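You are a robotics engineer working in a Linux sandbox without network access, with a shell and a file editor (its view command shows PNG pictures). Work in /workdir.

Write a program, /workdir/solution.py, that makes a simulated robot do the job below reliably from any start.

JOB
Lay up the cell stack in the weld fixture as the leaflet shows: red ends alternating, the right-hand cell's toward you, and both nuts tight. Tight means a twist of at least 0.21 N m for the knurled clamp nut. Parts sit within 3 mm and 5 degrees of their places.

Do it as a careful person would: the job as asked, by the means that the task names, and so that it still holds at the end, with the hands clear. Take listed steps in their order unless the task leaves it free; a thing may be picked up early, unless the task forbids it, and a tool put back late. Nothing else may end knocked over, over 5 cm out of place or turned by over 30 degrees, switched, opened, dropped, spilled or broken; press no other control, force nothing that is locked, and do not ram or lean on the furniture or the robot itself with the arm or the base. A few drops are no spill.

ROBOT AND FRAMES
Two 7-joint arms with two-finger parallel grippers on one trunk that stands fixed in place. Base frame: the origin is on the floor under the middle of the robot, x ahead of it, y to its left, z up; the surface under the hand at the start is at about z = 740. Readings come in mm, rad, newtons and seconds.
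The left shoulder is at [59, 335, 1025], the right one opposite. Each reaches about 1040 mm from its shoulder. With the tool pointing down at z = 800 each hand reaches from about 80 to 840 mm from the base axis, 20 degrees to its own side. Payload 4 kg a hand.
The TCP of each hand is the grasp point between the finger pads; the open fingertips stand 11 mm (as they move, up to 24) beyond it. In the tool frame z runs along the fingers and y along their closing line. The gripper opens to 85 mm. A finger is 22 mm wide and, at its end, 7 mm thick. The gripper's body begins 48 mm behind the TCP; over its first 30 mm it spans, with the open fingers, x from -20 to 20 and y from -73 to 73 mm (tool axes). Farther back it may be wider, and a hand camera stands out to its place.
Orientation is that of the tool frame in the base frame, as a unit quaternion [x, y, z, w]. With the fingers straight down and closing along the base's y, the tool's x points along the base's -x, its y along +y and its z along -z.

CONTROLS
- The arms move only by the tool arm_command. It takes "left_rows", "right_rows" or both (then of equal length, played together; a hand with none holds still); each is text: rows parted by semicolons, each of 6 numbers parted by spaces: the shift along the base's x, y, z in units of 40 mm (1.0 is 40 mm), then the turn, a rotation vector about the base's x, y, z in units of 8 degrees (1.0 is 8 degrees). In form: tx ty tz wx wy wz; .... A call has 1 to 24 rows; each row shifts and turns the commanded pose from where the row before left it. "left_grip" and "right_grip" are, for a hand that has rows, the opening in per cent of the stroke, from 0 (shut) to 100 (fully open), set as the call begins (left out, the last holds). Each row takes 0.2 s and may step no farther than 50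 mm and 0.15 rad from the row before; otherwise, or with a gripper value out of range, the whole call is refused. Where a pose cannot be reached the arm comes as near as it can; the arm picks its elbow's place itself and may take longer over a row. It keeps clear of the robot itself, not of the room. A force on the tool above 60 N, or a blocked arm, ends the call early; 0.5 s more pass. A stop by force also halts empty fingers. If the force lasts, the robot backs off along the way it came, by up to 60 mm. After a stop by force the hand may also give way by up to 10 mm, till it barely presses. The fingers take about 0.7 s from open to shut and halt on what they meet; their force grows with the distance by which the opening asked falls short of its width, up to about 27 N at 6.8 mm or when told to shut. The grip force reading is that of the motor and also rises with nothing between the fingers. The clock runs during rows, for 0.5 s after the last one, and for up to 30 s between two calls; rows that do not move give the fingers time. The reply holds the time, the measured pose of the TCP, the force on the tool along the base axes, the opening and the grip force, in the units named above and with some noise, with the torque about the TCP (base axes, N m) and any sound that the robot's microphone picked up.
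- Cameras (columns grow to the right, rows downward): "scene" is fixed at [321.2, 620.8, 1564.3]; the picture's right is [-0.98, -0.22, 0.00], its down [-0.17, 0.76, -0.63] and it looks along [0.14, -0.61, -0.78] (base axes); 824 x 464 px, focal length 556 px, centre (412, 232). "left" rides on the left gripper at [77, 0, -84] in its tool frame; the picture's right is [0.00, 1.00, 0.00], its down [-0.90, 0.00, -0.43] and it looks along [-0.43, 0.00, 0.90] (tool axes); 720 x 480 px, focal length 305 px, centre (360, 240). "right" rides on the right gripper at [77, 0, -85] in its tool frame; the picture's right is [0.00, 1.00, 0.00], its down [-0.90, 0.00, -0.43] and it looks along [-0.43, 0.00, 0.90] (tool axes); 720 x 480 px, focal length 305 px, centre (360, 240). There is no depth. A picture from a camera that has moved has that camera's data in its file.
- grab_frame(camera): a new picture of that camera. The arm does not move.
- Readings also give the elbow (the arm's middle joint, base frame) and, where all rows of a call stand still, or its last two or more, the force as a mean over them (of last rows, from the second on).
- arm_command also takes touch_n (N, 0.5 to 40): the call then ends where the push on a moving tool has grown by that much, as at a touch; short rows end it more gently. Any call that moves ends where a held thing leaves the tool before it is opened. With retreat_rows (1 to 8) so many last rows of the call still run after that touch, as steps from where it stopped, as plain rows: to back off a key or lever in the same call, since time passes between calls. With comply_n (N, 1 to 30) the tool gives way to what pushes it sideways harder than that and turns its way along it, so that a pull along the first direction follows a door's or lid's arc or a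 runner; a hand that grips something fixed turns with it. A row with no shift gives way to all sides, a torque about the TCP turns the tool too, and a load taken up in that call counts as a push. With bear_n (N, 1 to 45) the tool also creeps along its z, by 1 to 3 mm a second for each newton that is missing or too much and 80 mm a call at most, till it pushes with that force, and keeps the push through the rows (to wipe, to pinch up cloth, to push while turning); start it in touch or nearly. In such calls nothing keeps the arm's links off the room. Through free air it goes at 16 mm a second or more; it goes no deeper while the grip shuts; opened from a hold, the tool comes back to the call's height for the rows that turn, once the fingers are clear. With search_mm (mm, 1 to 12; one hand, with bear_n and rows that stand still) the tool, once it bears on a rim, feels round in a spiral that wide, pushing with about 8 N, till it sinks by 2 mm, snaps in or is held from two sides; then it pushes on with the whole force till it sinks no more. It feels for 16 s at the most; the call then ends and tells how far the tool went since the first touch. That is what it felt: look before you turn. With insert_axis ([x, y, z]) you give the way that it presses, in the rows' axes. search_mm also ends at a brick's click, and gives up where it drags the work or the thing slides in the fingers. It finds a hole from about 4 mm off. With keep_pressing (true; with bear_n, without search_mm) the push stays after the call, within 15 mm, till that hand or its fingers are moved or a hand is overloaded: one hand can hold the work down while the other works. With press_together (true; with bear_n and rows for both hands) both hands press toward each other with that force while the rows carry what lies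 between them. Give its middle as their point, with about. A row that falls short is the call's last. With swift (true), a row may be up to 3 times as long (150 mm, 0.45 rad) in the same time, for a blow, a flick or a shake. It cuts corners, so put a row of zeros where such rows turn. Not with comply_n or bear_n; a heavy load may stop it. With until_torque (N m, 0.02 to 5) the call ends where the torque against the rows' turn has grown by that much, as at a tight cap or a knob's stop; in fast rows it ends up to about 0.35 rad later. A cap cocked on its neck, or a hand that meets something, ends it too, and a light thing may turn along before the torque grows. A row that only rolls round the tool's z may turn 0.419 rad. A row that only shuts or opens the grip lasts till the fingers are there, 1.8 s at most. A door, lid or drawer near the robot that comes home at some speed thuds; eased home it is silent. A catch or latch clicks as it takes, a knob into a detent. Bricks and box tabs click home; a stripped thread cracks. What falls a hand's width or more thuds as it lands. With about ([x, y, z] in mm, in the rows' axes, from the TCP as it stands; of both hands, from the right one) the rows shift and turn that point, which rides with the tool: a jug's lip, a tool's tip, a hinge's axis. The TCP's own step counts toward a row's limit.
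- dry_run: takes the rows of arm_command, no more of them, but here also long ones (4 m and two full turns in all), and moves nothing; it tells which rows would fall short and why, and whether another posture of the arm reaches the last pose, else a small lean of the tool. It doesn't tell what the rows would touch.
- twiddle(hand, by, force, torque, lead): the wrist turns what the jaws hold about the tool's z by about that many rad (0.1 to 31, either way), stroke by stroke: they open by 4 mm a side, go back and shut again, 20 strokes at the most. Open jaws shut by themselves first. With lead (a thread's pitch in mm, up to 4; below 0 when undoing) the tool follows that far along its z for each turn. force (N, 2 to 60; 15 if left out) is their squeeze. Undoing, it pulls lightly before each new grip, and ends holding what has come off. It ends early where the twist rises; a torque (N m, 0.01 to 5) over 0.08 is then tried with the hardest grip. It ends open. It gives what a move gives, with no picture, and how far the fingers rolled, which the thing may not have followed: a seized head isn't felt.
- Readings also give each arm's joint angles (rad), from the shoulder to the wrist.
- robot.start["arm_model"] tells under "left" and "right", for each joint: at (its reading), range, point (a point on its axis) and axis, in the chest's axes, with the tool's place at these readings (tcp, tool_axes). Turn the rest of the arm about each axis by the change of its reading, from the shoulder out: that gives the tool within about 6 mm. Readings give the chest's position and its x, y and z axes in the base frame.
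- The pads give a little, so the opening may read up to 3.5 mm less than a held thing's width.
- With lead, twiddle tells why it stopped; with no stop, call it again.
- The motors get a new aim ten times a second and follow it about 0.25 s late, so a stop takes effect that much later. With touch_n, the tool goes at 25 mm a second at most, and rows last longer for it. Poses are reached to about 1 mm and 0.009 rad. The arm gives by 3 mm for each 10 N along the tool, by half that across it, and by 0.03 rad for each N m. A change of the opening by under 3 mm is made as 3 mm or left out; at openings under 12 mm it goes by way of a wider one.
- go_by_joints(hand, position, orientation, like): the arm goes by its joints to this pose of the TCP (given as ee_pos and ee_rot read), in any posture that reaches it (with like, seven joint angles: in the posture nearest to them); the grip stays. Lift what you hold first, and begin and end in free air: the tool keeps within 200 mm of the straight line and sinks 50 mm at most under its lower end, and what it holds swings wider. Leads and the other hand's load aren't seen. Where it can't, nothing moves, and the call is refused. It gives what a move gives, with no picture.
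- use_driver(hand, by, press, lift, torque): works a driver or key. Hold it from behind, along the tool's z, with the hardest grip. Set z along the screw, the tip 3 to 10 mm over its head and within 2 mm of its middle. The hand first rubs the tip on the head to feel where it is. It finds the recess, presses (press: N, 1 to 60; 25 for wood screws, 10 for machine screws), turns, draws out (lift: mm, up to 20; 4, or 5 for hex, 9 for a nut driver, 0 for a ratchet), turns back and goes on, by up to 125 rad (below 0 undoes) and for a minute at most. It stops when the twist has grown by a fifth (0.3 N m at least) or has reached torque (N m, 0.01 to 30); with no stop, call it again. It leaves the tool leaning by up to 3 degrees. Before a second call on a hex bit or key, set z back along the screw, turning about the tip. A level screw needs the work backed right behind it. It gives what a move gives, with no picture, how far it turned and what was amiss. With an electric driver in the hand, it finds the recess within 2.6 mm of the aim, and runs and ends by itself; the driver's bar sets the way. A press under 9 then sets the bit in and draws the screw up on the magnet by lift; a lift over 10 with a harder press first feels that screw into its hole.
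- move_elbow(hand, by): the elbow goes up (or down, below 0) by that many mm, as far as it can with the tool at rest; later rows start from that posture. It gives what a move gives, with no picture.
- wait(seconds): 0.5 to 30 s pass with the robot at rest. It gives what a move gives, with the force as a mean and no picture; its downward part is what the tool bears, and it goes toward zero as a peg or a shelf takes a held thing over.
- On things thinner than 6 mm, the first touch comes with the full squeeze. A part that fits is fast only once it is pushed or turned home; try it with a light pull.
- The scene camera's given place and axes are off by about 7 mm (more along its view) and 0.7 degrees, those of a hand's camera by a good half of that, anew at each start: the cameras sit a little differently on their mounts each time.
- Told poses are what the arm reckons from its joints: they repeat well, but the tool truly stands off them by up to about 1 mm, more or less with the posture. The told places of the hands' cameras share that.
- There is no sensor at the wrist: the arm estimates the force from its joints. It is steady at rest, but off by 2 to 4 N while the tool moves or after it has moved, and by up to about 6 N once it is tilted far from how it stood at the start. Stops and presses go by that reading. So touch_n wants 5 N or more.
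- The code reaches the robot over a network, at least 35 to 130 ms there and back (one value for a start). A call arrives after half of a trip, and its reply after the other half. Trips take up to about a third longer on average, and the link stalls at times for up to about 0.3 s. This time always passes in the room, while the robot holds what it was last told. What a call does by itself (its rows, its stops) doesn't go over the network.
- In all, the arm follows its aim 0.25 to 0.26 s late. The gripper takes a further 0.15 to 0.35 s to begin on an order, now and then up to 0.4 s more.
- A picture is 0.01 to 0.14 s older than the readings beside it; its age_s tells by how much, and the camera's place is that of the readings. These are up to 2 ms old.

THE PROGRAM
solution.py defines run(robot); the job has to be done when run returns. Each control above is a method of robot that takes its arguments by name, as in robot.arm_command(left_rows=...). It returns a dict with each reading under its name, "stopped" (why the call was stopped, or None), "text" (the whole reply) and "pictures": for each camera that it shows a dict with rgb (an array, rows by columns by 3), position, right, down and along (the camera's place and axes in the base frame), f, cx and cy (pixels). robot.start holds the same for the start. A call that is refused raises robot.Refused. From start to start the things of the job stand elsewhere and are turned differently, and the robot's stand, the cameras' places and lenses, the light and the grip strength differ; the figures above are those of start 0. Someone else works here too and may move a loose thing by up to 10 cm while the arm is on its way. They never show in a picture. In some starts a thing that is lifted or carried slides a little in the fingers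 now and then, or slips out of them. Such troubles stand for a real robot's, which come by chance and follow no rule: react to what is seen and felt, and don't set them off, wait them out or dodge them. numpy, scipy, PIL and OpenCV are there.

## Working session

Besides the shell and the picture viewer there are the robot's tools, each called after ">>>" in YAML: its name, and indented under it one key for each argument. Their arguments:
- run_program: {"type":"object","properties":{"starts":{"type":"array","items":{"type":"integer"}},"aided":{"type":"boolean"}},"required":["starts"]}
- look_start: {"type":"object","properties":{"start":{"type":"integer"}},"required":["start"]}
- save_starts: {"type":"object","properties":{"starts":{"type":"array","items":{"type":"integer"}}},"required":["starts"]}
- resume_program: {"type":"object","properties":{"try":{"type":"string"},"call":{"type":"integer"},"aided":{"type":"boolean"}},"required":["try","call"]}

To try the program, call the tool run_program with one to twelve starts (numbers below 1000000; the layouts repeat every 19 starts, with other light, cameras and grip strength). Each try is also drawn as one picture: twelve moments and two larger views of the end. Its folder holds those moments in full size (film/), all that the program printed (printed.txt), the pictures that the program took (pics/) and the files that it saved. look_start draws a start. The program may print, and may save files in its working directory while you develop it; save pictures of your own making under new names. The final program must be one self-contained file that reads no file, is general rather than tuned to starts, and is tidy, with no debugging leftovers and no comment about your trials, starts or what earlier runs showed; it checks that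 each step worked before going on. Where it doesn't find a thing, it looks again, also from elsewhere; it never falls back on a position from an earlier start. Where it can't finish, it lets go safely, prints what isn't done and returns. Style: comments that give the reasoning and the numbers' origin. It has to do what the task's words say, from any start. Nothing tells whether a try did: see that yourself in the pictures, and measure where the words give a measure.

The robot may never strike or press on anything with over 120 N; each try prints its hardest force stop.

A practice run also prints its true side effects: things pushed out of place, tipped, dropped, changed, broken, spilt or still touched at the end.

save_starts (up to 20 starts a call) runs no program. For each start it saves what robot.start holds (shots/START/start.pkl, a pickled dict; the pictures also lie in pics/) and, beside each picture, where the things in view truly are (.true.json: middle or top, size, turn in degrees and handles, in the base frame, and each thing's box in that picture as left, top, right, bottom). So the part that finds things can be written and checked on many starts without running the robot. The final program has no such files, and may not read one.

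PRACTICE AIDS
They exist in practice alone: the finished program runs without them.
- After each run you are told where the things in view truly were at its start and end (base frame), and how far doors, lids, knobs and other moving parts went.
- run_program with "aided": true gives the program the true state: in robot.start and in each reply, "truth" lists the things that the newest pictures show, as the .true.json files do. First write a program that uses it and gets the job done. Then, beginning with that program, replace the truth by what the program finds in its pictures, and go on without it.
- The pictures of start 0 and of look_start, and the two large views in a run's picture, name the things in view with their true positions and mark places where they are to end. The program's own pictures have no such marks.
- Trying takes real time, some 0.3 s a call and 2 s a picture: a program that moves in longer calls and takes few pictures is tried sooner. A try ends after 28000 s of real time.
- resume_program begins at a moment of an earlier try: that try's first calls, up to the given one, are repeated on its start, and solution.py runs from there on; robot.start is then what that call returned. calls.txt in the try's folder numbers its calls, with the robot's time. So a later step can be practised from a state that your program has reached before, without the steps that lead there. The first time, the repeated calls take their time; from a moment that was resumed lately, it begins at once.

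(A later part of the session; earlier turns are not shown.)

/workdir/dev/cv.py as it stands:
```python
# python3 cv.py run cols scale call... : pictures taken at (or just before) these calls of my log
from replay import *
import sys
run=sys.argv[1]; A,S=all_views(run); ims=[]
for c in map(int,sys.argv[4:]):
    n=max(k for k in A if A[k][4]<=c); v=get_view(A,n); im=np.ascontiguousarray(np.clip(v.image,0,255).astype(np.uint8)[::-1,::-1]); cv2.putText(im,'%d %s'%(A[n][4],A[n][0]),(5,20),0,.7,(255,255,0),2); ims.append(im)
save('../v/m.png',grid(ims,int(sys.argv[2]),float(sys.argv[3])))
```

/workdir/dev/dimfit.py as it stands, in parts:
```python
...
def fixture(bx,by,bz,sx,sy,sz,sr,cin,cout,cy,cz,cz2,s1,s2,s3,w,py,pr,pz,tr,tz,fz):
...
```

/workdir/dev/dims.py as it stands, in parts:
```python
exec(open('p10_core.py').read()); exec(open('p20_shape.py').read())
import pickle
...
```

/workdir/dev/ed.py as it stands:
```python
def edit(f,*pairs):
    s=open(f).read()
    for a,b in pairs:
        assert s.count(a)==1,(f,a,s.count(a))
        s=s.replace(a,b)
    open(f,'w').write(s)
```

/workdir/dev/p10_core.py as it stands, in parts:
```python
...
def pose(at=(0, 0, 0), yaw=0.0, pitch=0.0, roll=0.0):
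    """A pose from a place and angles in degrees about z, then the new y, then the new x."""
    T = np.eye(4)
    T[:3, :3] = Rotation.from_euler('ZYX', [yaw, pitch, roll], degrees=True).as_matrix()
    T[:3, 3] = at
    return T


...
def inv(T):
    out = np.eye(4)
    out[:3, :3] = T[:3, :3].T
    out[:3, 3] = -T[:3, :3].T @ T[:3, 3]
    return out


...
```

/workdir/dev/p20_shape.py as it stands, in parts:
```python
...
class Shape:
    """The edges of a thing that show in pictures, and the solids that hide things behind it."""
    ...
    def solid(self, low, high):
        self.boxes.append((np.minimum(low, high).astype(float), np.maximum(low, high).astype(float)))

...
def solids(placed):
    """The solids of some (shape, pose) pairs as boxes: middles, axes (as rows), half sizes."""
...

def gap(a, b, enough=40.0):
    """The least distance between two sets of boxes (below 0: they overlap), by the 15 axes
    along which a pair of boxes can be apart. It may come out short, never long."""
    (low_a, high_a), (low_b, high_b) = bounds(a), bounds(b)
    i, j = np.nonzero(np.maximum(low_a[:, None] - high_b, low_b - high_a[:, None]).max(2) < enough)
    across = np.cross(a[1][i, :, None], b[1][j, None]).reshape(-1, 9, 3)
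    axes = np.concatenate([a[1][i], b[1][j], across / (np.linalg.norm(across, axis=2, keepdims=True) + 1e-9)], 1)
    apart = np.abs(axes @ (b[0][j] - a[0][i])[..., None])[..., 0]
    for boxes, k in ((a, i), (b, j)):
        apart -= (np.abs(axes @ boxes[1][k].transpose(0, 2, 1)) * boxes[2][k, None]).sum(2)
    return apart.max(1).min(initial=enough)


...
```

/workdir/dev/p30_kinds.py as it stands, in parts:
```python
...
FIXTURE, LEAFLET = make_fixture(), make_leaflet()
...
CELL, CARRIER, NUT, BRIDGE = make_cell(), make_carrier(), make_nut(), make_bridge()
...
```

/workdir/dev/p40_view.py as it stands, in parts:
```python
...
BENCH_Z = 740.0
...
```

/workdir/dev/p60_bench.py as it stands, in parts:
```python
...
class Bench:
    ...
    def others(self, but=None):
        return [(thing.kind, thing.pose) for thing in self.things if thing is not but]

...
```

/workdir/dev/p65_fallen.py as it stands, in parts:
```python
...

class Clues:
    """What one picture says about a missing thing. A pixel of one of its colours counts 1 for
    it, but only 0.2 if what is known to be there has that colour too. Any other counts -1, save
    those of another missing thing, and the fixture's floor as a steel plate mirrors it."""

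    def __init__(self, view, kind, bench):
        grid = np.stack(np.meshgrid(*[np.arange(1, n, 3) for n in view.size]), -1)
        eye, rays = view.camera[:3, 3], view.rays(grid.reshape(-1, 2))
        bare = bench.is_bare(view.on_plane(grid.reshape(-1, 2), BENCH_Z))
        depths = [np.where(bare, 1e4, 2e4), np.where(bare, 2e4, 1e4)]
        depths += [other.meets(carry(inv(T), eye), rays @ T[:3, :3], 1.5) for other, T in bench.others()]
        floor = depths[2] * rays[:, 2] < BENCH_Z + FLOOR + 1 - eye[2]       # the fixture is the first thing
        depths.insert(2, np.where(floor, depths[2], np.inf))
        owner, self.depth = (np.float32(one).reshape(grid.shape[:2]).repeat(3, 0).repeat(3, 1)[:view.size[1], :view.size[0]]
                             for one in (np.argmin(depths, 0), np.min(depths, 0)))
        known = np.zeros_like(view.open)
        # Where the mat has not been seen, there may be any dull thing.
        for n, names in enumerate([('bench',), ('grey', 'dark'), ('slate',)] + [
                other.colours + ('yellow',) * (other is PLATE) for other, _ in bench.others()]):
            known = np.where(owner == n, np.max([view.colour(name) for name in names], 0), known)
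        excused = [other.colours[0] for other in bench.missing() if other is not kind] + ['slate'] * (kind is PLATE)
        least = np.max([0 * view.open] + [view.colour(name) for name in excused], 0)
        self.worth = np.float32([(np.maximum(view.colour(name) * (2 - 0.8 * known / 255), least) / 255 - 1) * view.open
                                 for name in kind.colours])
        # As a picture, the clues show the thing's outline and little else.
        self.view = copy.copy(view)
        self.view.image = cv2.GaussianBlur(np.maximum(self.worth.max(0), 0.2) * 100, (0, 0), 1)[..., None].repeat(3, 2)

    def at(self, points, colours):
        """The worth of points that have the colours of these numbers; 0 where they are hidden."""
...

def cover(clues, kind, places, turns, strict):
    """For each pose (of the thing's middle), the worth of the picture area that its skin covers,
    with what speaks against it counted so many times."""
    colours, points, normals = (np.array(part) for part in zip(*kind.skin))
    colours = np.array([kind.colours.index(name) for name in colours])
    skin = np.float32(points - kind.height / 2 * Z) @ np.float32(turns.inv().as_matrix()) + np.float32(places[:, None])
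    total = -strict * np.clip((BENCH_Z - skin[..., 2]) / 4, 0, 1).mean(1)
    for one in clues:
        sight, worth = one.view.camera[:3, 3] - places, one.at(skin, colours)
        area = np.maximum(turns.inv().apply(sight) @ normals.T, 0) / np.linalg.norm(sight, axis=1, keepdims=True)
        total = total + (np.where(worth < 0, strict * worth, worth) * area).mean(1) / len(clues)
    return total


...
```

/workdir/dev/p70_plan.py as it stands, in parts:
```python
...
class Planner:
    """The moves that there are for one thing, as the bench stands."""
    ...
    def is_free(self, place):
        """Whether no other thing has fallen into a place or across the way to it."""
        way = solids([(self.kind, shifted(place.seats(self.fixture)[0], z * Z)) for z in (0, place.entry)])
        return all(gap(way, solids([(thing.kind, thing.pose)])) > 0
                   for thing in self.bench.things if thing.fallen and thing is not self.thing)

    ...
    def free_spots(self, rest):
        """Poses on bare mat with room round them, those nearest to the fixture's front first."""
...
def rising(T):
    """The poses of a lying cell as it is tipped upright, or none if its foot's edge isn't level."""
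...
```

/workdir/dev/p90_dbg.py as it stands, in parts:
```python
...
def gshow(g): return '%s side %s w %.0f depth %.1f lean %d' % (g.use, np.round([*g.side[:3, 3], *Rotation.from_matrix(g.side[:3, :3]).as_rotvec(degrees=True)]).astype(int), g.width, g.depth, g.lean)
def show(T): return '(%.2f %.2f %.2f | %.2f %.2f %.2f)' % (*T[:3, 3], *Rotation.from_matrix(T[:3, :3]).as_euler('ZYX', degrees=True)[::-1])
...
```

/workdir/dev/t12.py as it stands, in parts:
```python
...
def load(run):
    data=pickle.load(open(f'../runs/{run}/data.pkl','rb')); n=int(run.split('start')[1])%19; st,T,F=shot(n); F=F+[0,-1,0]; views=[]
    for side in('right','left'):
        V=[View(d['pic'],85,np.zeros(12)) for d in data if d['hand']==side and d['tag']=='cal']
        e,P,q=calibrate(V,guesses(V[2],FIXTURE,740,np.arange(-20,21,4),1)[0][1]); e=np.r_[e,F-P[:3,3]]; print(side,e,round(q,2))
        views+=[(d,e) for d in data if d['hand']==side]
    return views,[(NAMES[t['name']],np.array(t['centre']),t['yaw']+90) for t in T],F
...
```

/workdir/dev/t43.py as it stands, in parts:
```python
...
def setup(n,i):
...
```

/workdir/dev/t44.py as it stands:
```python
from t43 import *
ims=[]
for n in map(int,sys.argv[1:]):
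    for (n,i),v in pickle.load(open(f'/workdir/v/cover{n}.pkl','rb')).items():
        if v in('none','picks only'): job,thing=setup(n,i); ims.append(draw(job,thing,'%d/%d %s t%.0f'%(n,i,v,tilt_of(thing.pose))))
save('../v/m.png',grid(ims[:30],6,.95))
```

```bash
cd /workdir/dev; python3 - <<'E'
from ed import edit
edit('p20_shape.py',
('''def gap(a, b, enough=40.0):
    """The least distance between two sets of boxes (below 0: they overlap), by the 15 axes
    along which a pair of boxes can be apart. It may come out short, never long."""
''','''def gaps(a, b, enough):
    """The least distance from each of some boxes to some others (below 0: they overlap), by the
    15 axes along which a pair of boxes can be apart. It may come out short, never long."""
'''),
('''    return apart.max(1).min(initial=enough)
''','''    least = np.full(len(low_a), float(enough))
    np.minimum.at(least, i, apart.max(1))
    return least


def gap(a, b, enough=40.0):
    return gaps(a, b, enough).min()
'''))
edit('p65_fallen.py',
('''def cover(clues, kind, places, turns, strict):
    """For each pose (of the thing's middle), the worth of the picture area that its skin covers,
    with what speaks against it counted so many times."""
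''','''def cover(clues, kind, places, turns, strict):
    """For each pose (of the thing's middle), the worth of the picture area that its skin covers.
    What speaks against it, and how deep it is in the bench or in other things, counts so many times."""
'''),
('''    total = -strict * np.clip((BENCH_Z - skin[..., 2]) / 4, 0, 1).mean(1)
''','''    middle, _, half = (part[0] for part in solids([(kind, pose(-kind.height / 2 * Z))]))
    bulk = places + turns.apply(middle), turns.inv().as_matrix(), np.tile(half, (len(places), 1))
    total = strict * np.minimum(gaps(bulk, clues[0].obstacles, -2) + 2, 0) / 400
'''),
('''        # As a picture, the clues''','''        self.obstacles = solids([(MAT, np.eye(4))] + [one for one in bench.others() if one[0] is not LEAFLET])
        # As a picture, the clues'''),
('''class Clues:''','''MAT = Shape()
MAT.solid((-2000, -2000, 0), (2000, 2000, BENCH_Z))


class Clues:'''))
E
python3 t45.py plate 022_start14 | cut -c1-170 & python3 t45.py separator 022_start14 022_start0 022_start15 022_start16 022_start17 022_start9 > /tmp/o2; wait; cat /tmp/o2 | cut -c1-170
```

```text
022_start14 144 pressure plate [583.29  -0.  ] old 0.1 new 0.37 (568.51 26.66 753.28 | -23.78 0.08 -165.81) (array([-0.59, -1.32,  1.52]), 24, -76.0) 34s
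022_start14 177 pressure plate [638.  28.] old 0.3 new 0.37 (568.28 27.16 753.46 | 23.57 0.16 14.32) (array([-0.51, -2.01,  1.28]), 24, -76.0) 32s
022_start14 186 pressure plate [572.49  11.01] old 0.28 new 0.38 (568.33 27.28 753.54 | 23.76 0.00 14.35) (array([-0.5 , -1.98,  1.25]), 24, -76.0) 33s
022_start14 195 pressure plate [ 714. -108.] old 0.1 new 0.35 (567.83 27.72 752.97 | -23.99 -0.29 -165.63) (array([-0.23, -2.32,  1.89]), 24, -76.0) 28s
022_start14 204 pressure plate [450. -40.] old 0.11 new 0.40 (568.55 27.43 753.72 | -23.76 0.05 -165.62) (array([-0.69, -2.12,  1.06]), 24, -76.0) 29s
022_start14 235 pressure plate [638.  28.] old 0.32 new 0.39 (568.18 27.12 753.42 | -23.70 -0.06 -165.65) (array([-0.38, -1.87,  1.35]), 24, -76.0) 33s
022_start14 254 pressure plate [573.92   6.45] old 0.3 new 0.37 (566.02 26.00 753.47 | -24.11 0.21 -165.57) (array([-1.13, -0.45,  1.42]), 24, -75.0) 29s
022_start14 263 pressure plate [570.13   9.45] old 0.1 new 0.36 (565.96 26.03 753.50 | -23.98 0.13 -165.56) (array([-1.1 , -0.58,  1.36]), 24, -75.0) 31s
022_start14 296 pressure plate [634.  28.] old 0.29 new 0.36 (565.69 26.76 753.69 | 24.16 -0.02 14.52) (array([-0.96, -1.22,  1.21]), 24, -75.0) 29s
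022_start14 305 pressure plate [569.95  10.22] old 0 new 0.36 (565.85 26.54 753.68 | 23.95 0.06 14.55) (array([-1.15, -1.14,  1.16]), 24, -75.0) 29s
022_start14 314 pressure plate [450. -68.] old 0.1 new 0.38 (565.96 26.79 753.65 | 24.15 -0.09 14.61) (array([-1.21, -1.25,  1.25]), 24, -75.0) 27s
022_start14 323 pressure plate [ 714. -112.] old 0.12 new 0.32 (565.32 27.12 753.23 | -24.33 -0.20 -165.55) (array([-0.74, -1.5 ,  1.73]), 24, -75.0) 22s
022_start14 354 pressure plate [634.  28.] old 0.27 new 0.34 (565.53 26.81 753.62 | 24.21 -0.27 14.62) (array([-0.67, -1.19,  1.3 ]), 24, -75.0) 30s
022_start14 363 pressure plate [569.79  10.36] old 0 new 0.35 (565.71 26.67 753.45 | -23.91 -0.08 -165.45) (array([-1.01, -1.3 ,  1.39]), 24, -75.0) 30s
022_start14 372 pressure plate [522. 300.] old 0.09 new 0.12 (596.51 91.38 826.64 | -41.57 14.56 -17.00) None 24s
022_start14 382 pressure plate [ 394. -344.] old 0.11 new 0.15 (296.39 -498.79 735.24 | -70.51 -0.31 89.72) None 24s
022_start14 405 pressure plate [ 591.6 -405. ] old 0.53 new 0.50 (592.51 -416.90 775.04 | -44.76 -0.10 -0.10) (array([0.49, 0.5 , 1.32]), 45, -90.0) 17s
022_start14 433 pressure plate [ 592.9  -387.91] old 0.49 new 0.45 (589.68 -491.83 741.23 | 61.93 -0.03 179.74) (array([ 0.14, -0.01,  1.13]), 63, -90.0) 30s
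022_start14 84 separator [ 590.91 -131.65] old 0.54 new 0.51 (617.72 -167.41 757.23 | 69.19 6.20 0.60) (array([-0.64,  0.78,  1.64]), 69, -105.0) 17s
022_start14 93 separator [ 619.63 -204.39] old 0.52 new 0.52 (617.79 -167.29 756.90 | 68.58 6.46 0.67) (array([-0.87,  0.5 ,  1.59]), 69, -105.0) 14s
022_start14 117 separator [512.39 -64.05] old 0.53 new 0.53 (564.63 -106.04 753.76 | -55.90 -0.09 64.59) (array([-0.69, -0.14,  0.81]), 56, -25.0) 15s
022_start14 424 separator [ 592.49 -363.9 ] old 0.49 new 0.50 (586.16 -408.33 744.75 | 14.64 0.20 179.92) (array([-0.04,  0.22,  1.55]), 15, -90.0) 15s
022_start14 442 separator [ 586.04 -398.24] old 0.52 new 0.50 (586.14 -408.61 744.79 | 14.68 0.16 179.95) (array([-0.04,  0.47,  1.52]), 15, -90.0) 17s
022_start0 59 separator [ 618.4  -273.68] old 0.37 new 0.36 (630.78 -373.98 773.56 | -75.28 -0.00 0.32) (array([ 0.44, -0.71,  1.27]), 75, -90.0) 29s
022_start0 143 separator [ 596.58 -114.59] old 0.54 new 0.54 (612.65 -98.25 772.32 | -77.97 -12.81 137.31) (array([0.52, 0.25, 1.55]), 102, 0.0) 13s
022_start15 62 separator [481.19  34.57] old 0.54 new 0.54 (459.79 104.00 780.02 | 85.84 -18.86 11.58) (array([0.12, 1.27, 1.23]), 94, -180.0) 15s
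022_start16 60 separator [ 590.  -215.6] old 0.53 new 0.53 (645.15 -144.52 754.71 | -79.74 -10.17 -174.24) (array([-0.35,  0.55,  0.27]), 100, 51.0) 14s
022_start17 61 separator [ 482.92 -165.64] old 0.55 new 0.55 (413.80 -186.61 755.29 | -89.62 -0.08 -60.08) (array([-0.47, -0.33, -0.55]), 90, 30.0) 14s
022_start9 61 separator [634.41 -55.45] old 0.55 new 0.55 (660.66 -67.08 754.08 | -56.87 -0.09 111.68) (array([-0.54, -0.52,  0.06]), 58, -158.0) 13s
022_start9 85 separator [634.63 -29.43] old 0.5 new 0.54 (630.74 -104.38 800.42 | -88.76 -2.65 -1.88) (array([-1.01, -0.59,  0.72]), 89, -159.0) 14s
```

```bash
cd /workdir/dev; python3 t44.py 5 6 7 8; python3 -c "
import pickle,collections
for n in range(9): print(n,dict(collections.Counter(pickle.load(open(f'/workdir/v/cover{n}.pkl','rb')).values())))"
```

```text
0 {'direct': 16, 'relay': 23, 'none': 1}
1 {'relay': 16, 'none': 10, 'direct': 14}
2 {'relay': 11, 'direct': 27, 'none': 2}
3 {'relay': 11, 'direct': 24, 'none': 4, 'picks only': 1}
4 {'relay': 19, 'direct': 20, 'none': 1}
5 {'picks only': 9, 'raise': 6, 'direct': 15, 'lift': 2, 'relay': 1, 'none': 7}
6 {'picks only': 14, 'direct': 19, 'relay': 3, 'none': 3, 'place': 1}
7 {'picks only': 11, 'none': 2, 'raise': 8, 'direct': 14, 'lift': 3, 'place': 2}
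8 {'picks only': 10, 'direct': 16, 'raise': 10, 'place': 1, 'none': 1, 'relay': 2}
```

View /workdir/v/m.png

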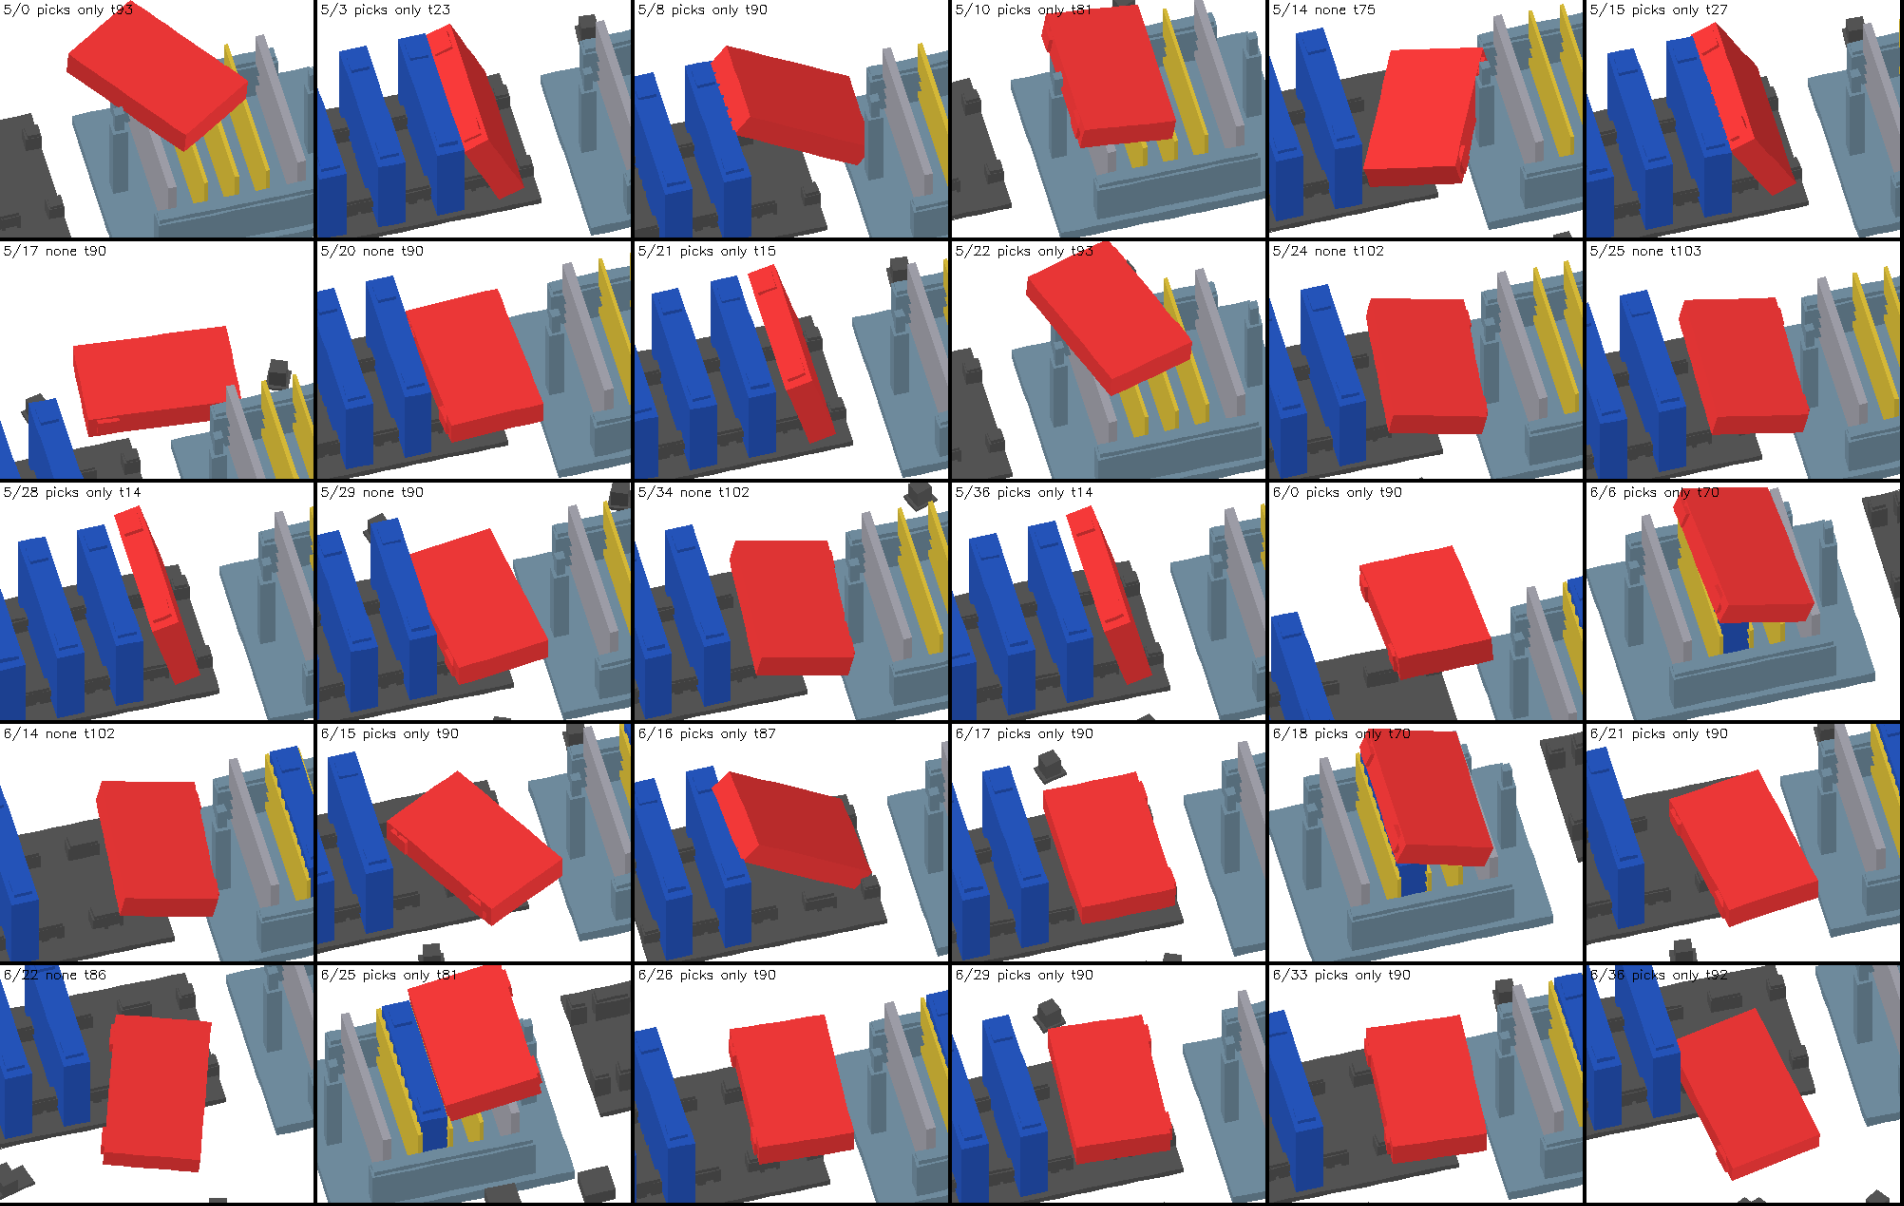

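```bash
cd /workdir/runs; ls; for d in 01[4-9]* 020*; do f=$d/log.txt; [ -f $f ] || f=$d/printed.txt; grep -H -i "slipped\|leaves\|left the" $f | head -3 | cut -c1-200; done
```

```text
002_start9
003_start0
004_start1
005_start11
006_start15
006_start2
006_start8
006_start9
007_start0
008_start0
009_start0
010_start0
011_start0
012_start0
013_start0
014_start0
015_start0
016_start0
017_start0
018_start1
018_start2
018_start3
018_start4
018_start5
018_start7
019_start10
019_start11
019_start12
019_start13
019_start14
019_start15
019_start16
019_start17
019_start2
019_start4
019_start6
019_start8
020_start12
020_start13
020_start2
020_start4
020_start6
020_start8
022_start0
022_start14
022_start15
022_start16
022_start17
022_start9
018_start5/printed.txt:[224 376s]    !! arm_command stopped in row 6 (right hand): the held thing left the tool; the commanded pose is now the measured one ['heard: thud']
018_start5/printed.txt:Trouble: the cell slipped out of the fingers
018_start5/printed.txt:[224 376s] TROUBLE the cell slipped out of the fingers
018_start7/printed.txt:[107 197s]    !! arm_command stopped in row 5 (right hand): the held thing left the tool; the commanded pose is now the measured one []
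018_start7/printed.txt:Trouble: the separator slipped out of the fingers
018_start7/printed.txt:[107 197s] TROUBLE the separator slipped out of the fingers
019_start10/log.txt:[178 294s]    !! arm_command stopped in row 12 (right hand): the held thing left the tool; the commanded pose is now the measured one ['heard: thud']
019_start10/log.txt:[178 294s] TROUBLE the pressure plate slipped out of the fingers
019_start11/log.txt:[50 90s] TROUBLE the separator slipped out of the fingers
020_start2/log.txt:[132 232s]    !! arm_command stopped in row 5 (right hand): the held thing left the tool; the commanded pose is now the measured one ['heard: thud']
020_start2/log.txt:[132 232s] TROUBLE the separator slipped out of the fingers
```

```bash
cd /workdir/dev; cat > t47.py <<'E'
from t43 import *
import collections
for n in map(int,sys.argv[1:]):
    for (n,i),v in pickle.load(open(f'/workdir/v/cover{n}.pkl','rb')).items():
        if v=='picks only':
            job,thing=setup(n,i); p=Planner(job.hands,job.bench,thing)
            c=collections.Counter((h.side[0],g.use) for h,g in p.picks)
            arc=rising(thing.pose); g=gap(solids([(CELL,T) for T in arc[3:]]),p.obstacles) if arc else None
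            print(n,i,'F %.0f'%job.fixture.pose[0,3],show(inv(job.fixture.pose)@thing.pose),dict(c),'arc',g,'free',[int(p.is_free(q)) for q in job.places if q.kind is CELL and not q.move],'spots',len(list(itertools.islice(p.free_spots(np.eye(4)),200))),[gshow(g) for h,g in sorted(p.lifts,key=p.lifts.get)[:1]],flush=True)
E
python3 t47.py 5 6 | cut -c1-250
```

```text
5 0 F 596 (20.75 83.28 111.84 | 92.69 -1.84 34.82) {('r', 'raise'): 4} arc -9.130576442539946 free [1, 1, 1, 1] spots 116 []
5 3 F 447 (35.68 180.49 14.33 | -23.00 -0.00 0.00) {('r', 'raise'): 11, ('l', 'raise'): 13} arc None free [1, 1, 1, 1] spots 200 []
5 8 F 548 (14.96 161.87 65.31 | -90.02 35.15 -90.05) {('r', 'raise'): 3, ('l', 'raise'): 2} arc None free [1, 1, 1, 1] spots 200 []
5 10 F 548 (1.15 0.16 102.43 | -80.65 0.02 -0.06) {('r', 'raise'): 14, ('l', 'raise'): 16} arc -4.2265006682334505 free [1, 1, 1, 1] spots 200 []
5 15 F 447 (38.23 175.53 19.42 | -26.70 -0.00 0.02) {('r', 'raise'): 12, ('l', 'raise'): 14} arc None free [1, 1, 1, 1] spots 200 []
5 21 F 447 (35.52 181.19 10.73 | -14.89 0.02 -0.00) {('r', 'raise'): 8, ('l', 'raise'): 10} arc None free [1, 1, 1, 1] spots 200 []
5 22 F 548 (20.48 80.45 111.69 | 93.10 -1.04 18.59) {('r', 'raise'): 8} arc -9.794959927725262 free [1, 1, 1, 1] spots 200 []
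5 28 F 548 (44.47 181.23 9.96 | -13.99 0.09 -0.02) {('r', 'raise'): 8, ('l', 'raise'): 10} arc None free [1, 1, 1, 1] spots 200 []
5 36 F 596 (40.46 181.24 9.91 | -13.91 0.00 0.00) {('r', 'raise'): 8, ('l', 'raise'): 7} arc None free [1, 1, 1, 1] spots 116 []
6 0 F 596 (130.24 108.04 27.82 | 89.99 -11.81 -179.68) {('l', 'raise'): 2} arc None free [1, 1, 1] spots 116 []
6 6 F 596 (-3.01 -53.70 99.79 | -69.86 -1.19 3.23) {('r', 'raise'): 16, ('l', 'raise'): 14} arc -9.416660473435783 free [1, 1, 1] spots 116 []
6 15 F 447 (32.87 152.62 36.65 | -89.96 -0.02 28.11) {('r', 'raise'): 2, ('l', 'raise'): 2} arc -0.8440690130654396 free [1, 1, 1] spots 200 []
6 16 F 548 (-6.37 223.04 61.47 | -86.10 39.07 -83.67) {('r', 'raise'): 2, ('l', 'raise'): 4} arc None free [1, 1, 1] spots 200 []
6 17 F 448 (33.92 252.45 36.68 | 89.99 0.00 -0.11) {('r', 'raise'): 5, ('l', 'raise'): 5} arc -0.015048130886748279 free [1, 1, 1] spots 83 []
6 18 F 596 (-5.51 -58.48 97.92 | -69.72 0.14 -0.37) {('r', 'raise'): 16, ('l', 'raise'): 12} arc -11.324627900544456 free [1, 1, 1] spots 116 []
6 21 F 447 (8.15 132.70 36.70 | -90.00 0.01 8.22) {('r', 'raise'): 2, ('l', 'raise'): 6} arc 1.2257928606311266 free [1, 1, 1] spots 200 []
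6 25 F 598 (5.30 -0.19 102.46 | 80.66 -0.01 -0.10) {('r', 'raise'): 16, ('l', 'raise'): 6} arc -15.845837773751853 free [1, 1, 1] spots 139 []
6 26 F 548 (45.18 122.33 36.68 | -89.99 0.00 -3.49) {('r', 'raise'): 2, ('l', 'raise'): 8} arc -4.231060819034369 free [1, 1, 1] spots 200 []
6 29 F 448 (45.87 249.46 36.68 | 89.99 -0.00 -3.94) {('r', 'raise'): 5, ('l', 'raise'): 5} arc -0.015898330988630693 free [1, 1, 1] spots 83 []
6 33 F 447 (22.69 121.42 36.69 | -89.99 0.00 -4.55) {('r', 'raise'): 2, ('l', 'raise'): 8} arc -6.247966920299536 free [1, 1, 1] spots 200 []
6 36 F 596 (-43.68 181.94 31.02 | -92.17 -11.75 10.72) {('r', 'raise'): 2, ('l', 'raise'): 2} arc None free [1, 1, 1] spots 116 []
6 37 F 598 (5.54 -58.06 98.10 | -69.75 -0.52 1.39) {('r', 'raise'): 14, ('l', 'raise'): 16} arc -11.235512359496958 free [1, 1, 1] spots 139 []
6 39 F 447 (220.69 35.11 12.90 | -89.96 0.00 78.79) {('l', 'raise'): 2} arc -18.27218094261663 free [1, 1, 1] spots 200 []
```

```bash
cd /workdir/dev; sed -n 66,74p ../runs/022_start14/log.txt | cut -c1-260; sed -n 93,99p ../runs/022_start14/log.txt | cut -c1-260; python3 - <<'E'
import pickle,numpy as np
t=pickle.load(open('/workdir/runs/022_start14/tape.pkl','rb'))
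for i in list(range(238,247))+list(range(408,414)):
    n,kw,r=t[i]
    if n=='arm_command':
        s='right' if 'right_rows' in kw else 'left'
        print(i,n,{k:(v if 'rows' not in k else len(v.split(';'))) for k,v in kw.items()},r[s+'_ee_pos'],r[s+'_wrist_force'],r[s+'_width'],r[s+'_finger_force'],r['stopped'])
    else: print(i,n)
E
python3 cv.py 022_start14 3 0.7 240 243 244 408 411 412
```

```text
[204 557s]   sighting pressure plate [450. -40. 740.] 0.11 (644.52 15.90 826.52 | -52.28 42.41 153.86) TRUTH [([572.0, 9.0, 793.0], 24, -76.0), ([592.0, -405.0, 788.0], 0, -90.0)]
[235 643s]   sighting pressure plate [638.  28. 740.] 0.32 (568.18 27.10 753.41 | 23.69 0.06 14.35) TRUTH (array([-0.37, -1.86,  1.36]), 24, -76.0)
[237 663s] left plate RESCUE  right cost 2.3 place side [-32   0  84   0   0 180] w 8 depth 18.0 lean 0 (568.18 27.10 753.41 | 23.69 0.06 14.35) -> (548.04 -0.35 754.00 | 0.00 0.00 -0.12)
[240 670s]   hover [0.63 0.69 0.51 0.68 0.44] 1.0 (-0.03 -0.00 0.04 | 0.00 0.02 -0.00) (568.15 27.08 753.44 | 23.69 0.09 14.35)
[242 674s]   way False (0.22 0.02 0.55 | -0.11 0.33 0.30) [-0.1  0.2  2.3]
[243 675s]   gripped 8.1 27.4 [-0.1  0.   2. ] (0.30 0.17 0.59 | -0.11 0.33 0.30)
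[244 675s]   TRUTH gripped off [ 0.42 -0.58  2.45] tilt 23 mine 23.6
[245 677s] TROUBLE the pressure plate slipped out of the fingers
[254 701s]   sighting pressure plate [573.92   6.45 740.  ] 0.3 (566.02 26.00 753.49 | 24.11 -0.22 14.43) TRUTH (array([-1.13, -0.45,  1.4 ]), 24, -75.0)
[405 1175s]   sighting pressure plate [ 591.6 -405.   740. ] 0.53 (592.51 -416.90 775.03 | 44.76 0.09 179.90) TRUTH (array([0.49, 0.51, 1.33]), 45, -90.0)
[406 1175s] left plate RESCUE  right cost 1.9 place side [-32   0  84   0   0 180] w 8 depth 18.0 lean 0 (592.51 -416.90 775.03 | 44.76 0.09 179.90) -> (548.04 -0.35 754.00 | 0.00 0.00 179.88)
[409 1192s]   hover [0.78 0.69 0.69 0.7  0.41] 1.0 (0.03 -0.01 -0.04 | 0.00 -0.01 0.01) (592.48 -416.92 774.99 | 44.76 0.07 179.89)
[411 1195s]   way False (-0.26 -0.77 -0.01 | 0.01 0.17 0.04) [-2.   0.5  0.7]
[412 1196s]   gripped 4.8 25.3 [-2.5  2.5  0.5] (-0.25 0.71 -0.92 | -0.35 0.12 -0.06)
[414 1199s] TROUBLE the pressure plate slipped out of the fingers
[424 1226s]   sighting separator [ 592.49 -363.9   740.  ] 0.49 (586.16 -408.37 744.68 | -14.66 -0.20 -0.08) TRUTH (array([-0.04,  0.24,  1.63]), 15, -90.0)
238 arm_command {'right_rows': 20, 'right_grip': 25.88235294117647} [549.6, -25.8, 922.7] [0.4, -0.6, 0.0] 21.6 0.1 None
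239 arm_command {'right_rows': 5} [548.8, -26.1, 861.1] [-1.3, 1.1, 1.1] 21.6 0.0 None
240 grab_frame
241 arm_command {'right_rows': 2} [548.8, -25.7, 857.0] [-0.5, 0.2, 1.3] 21.6 0.1 None
242 arm_command {'right_rows': 8, 'touch_n': 7.0} [546.4, -16.3, 835.9] [-0.1, 0.2, 2.3] 21.6 0.1 None
243 arm_command {'right_rows': 1, 'right_grip': 0.0} [546.5, -16.4, 835.8] [-0.1, 0.0, 2.0] 8.1 27.4 None
244 grab_frame
245 arm_command {'right_rows': 12, 'touch_n': 16.0} [548.0, -20.4, 865.8] [0.8, 1.0, 0.4] 0.0 22.8 stopped in row 9 (right hand): the held thing left the tool; the commanded pose is now the measured one
246 arm_command {'right_rows': 4} [548.0, -21.0, 915.9] [0.4, -0.7, -0.1] 0.0 22.4 None
408 arm_command {'right_rows': 5} [625.6, -337.1, 857.4] [-1.7, -0.6, 1.5] 22.0 0.1 None
409 grab_frame
410 arm_command {'right_rows': 2} [626.1, -339.5, 856.5] [-0.2, 0.8, 1.0] 22.0 0.1 None
411 arm_command {'right_rows': 8, 'touch_n': 7.0} [625.8, -355.9, 840.3] [-2.0, 0.5, 0.7] 22.0 0.0 None
412 arm_command {'right_rows': 1, 'right_grip': 0.0} [625.8, -354.2, 839.9] [-2.5, 2.5, 0.5] 4.8 25.3 None
413 grab_frame
```

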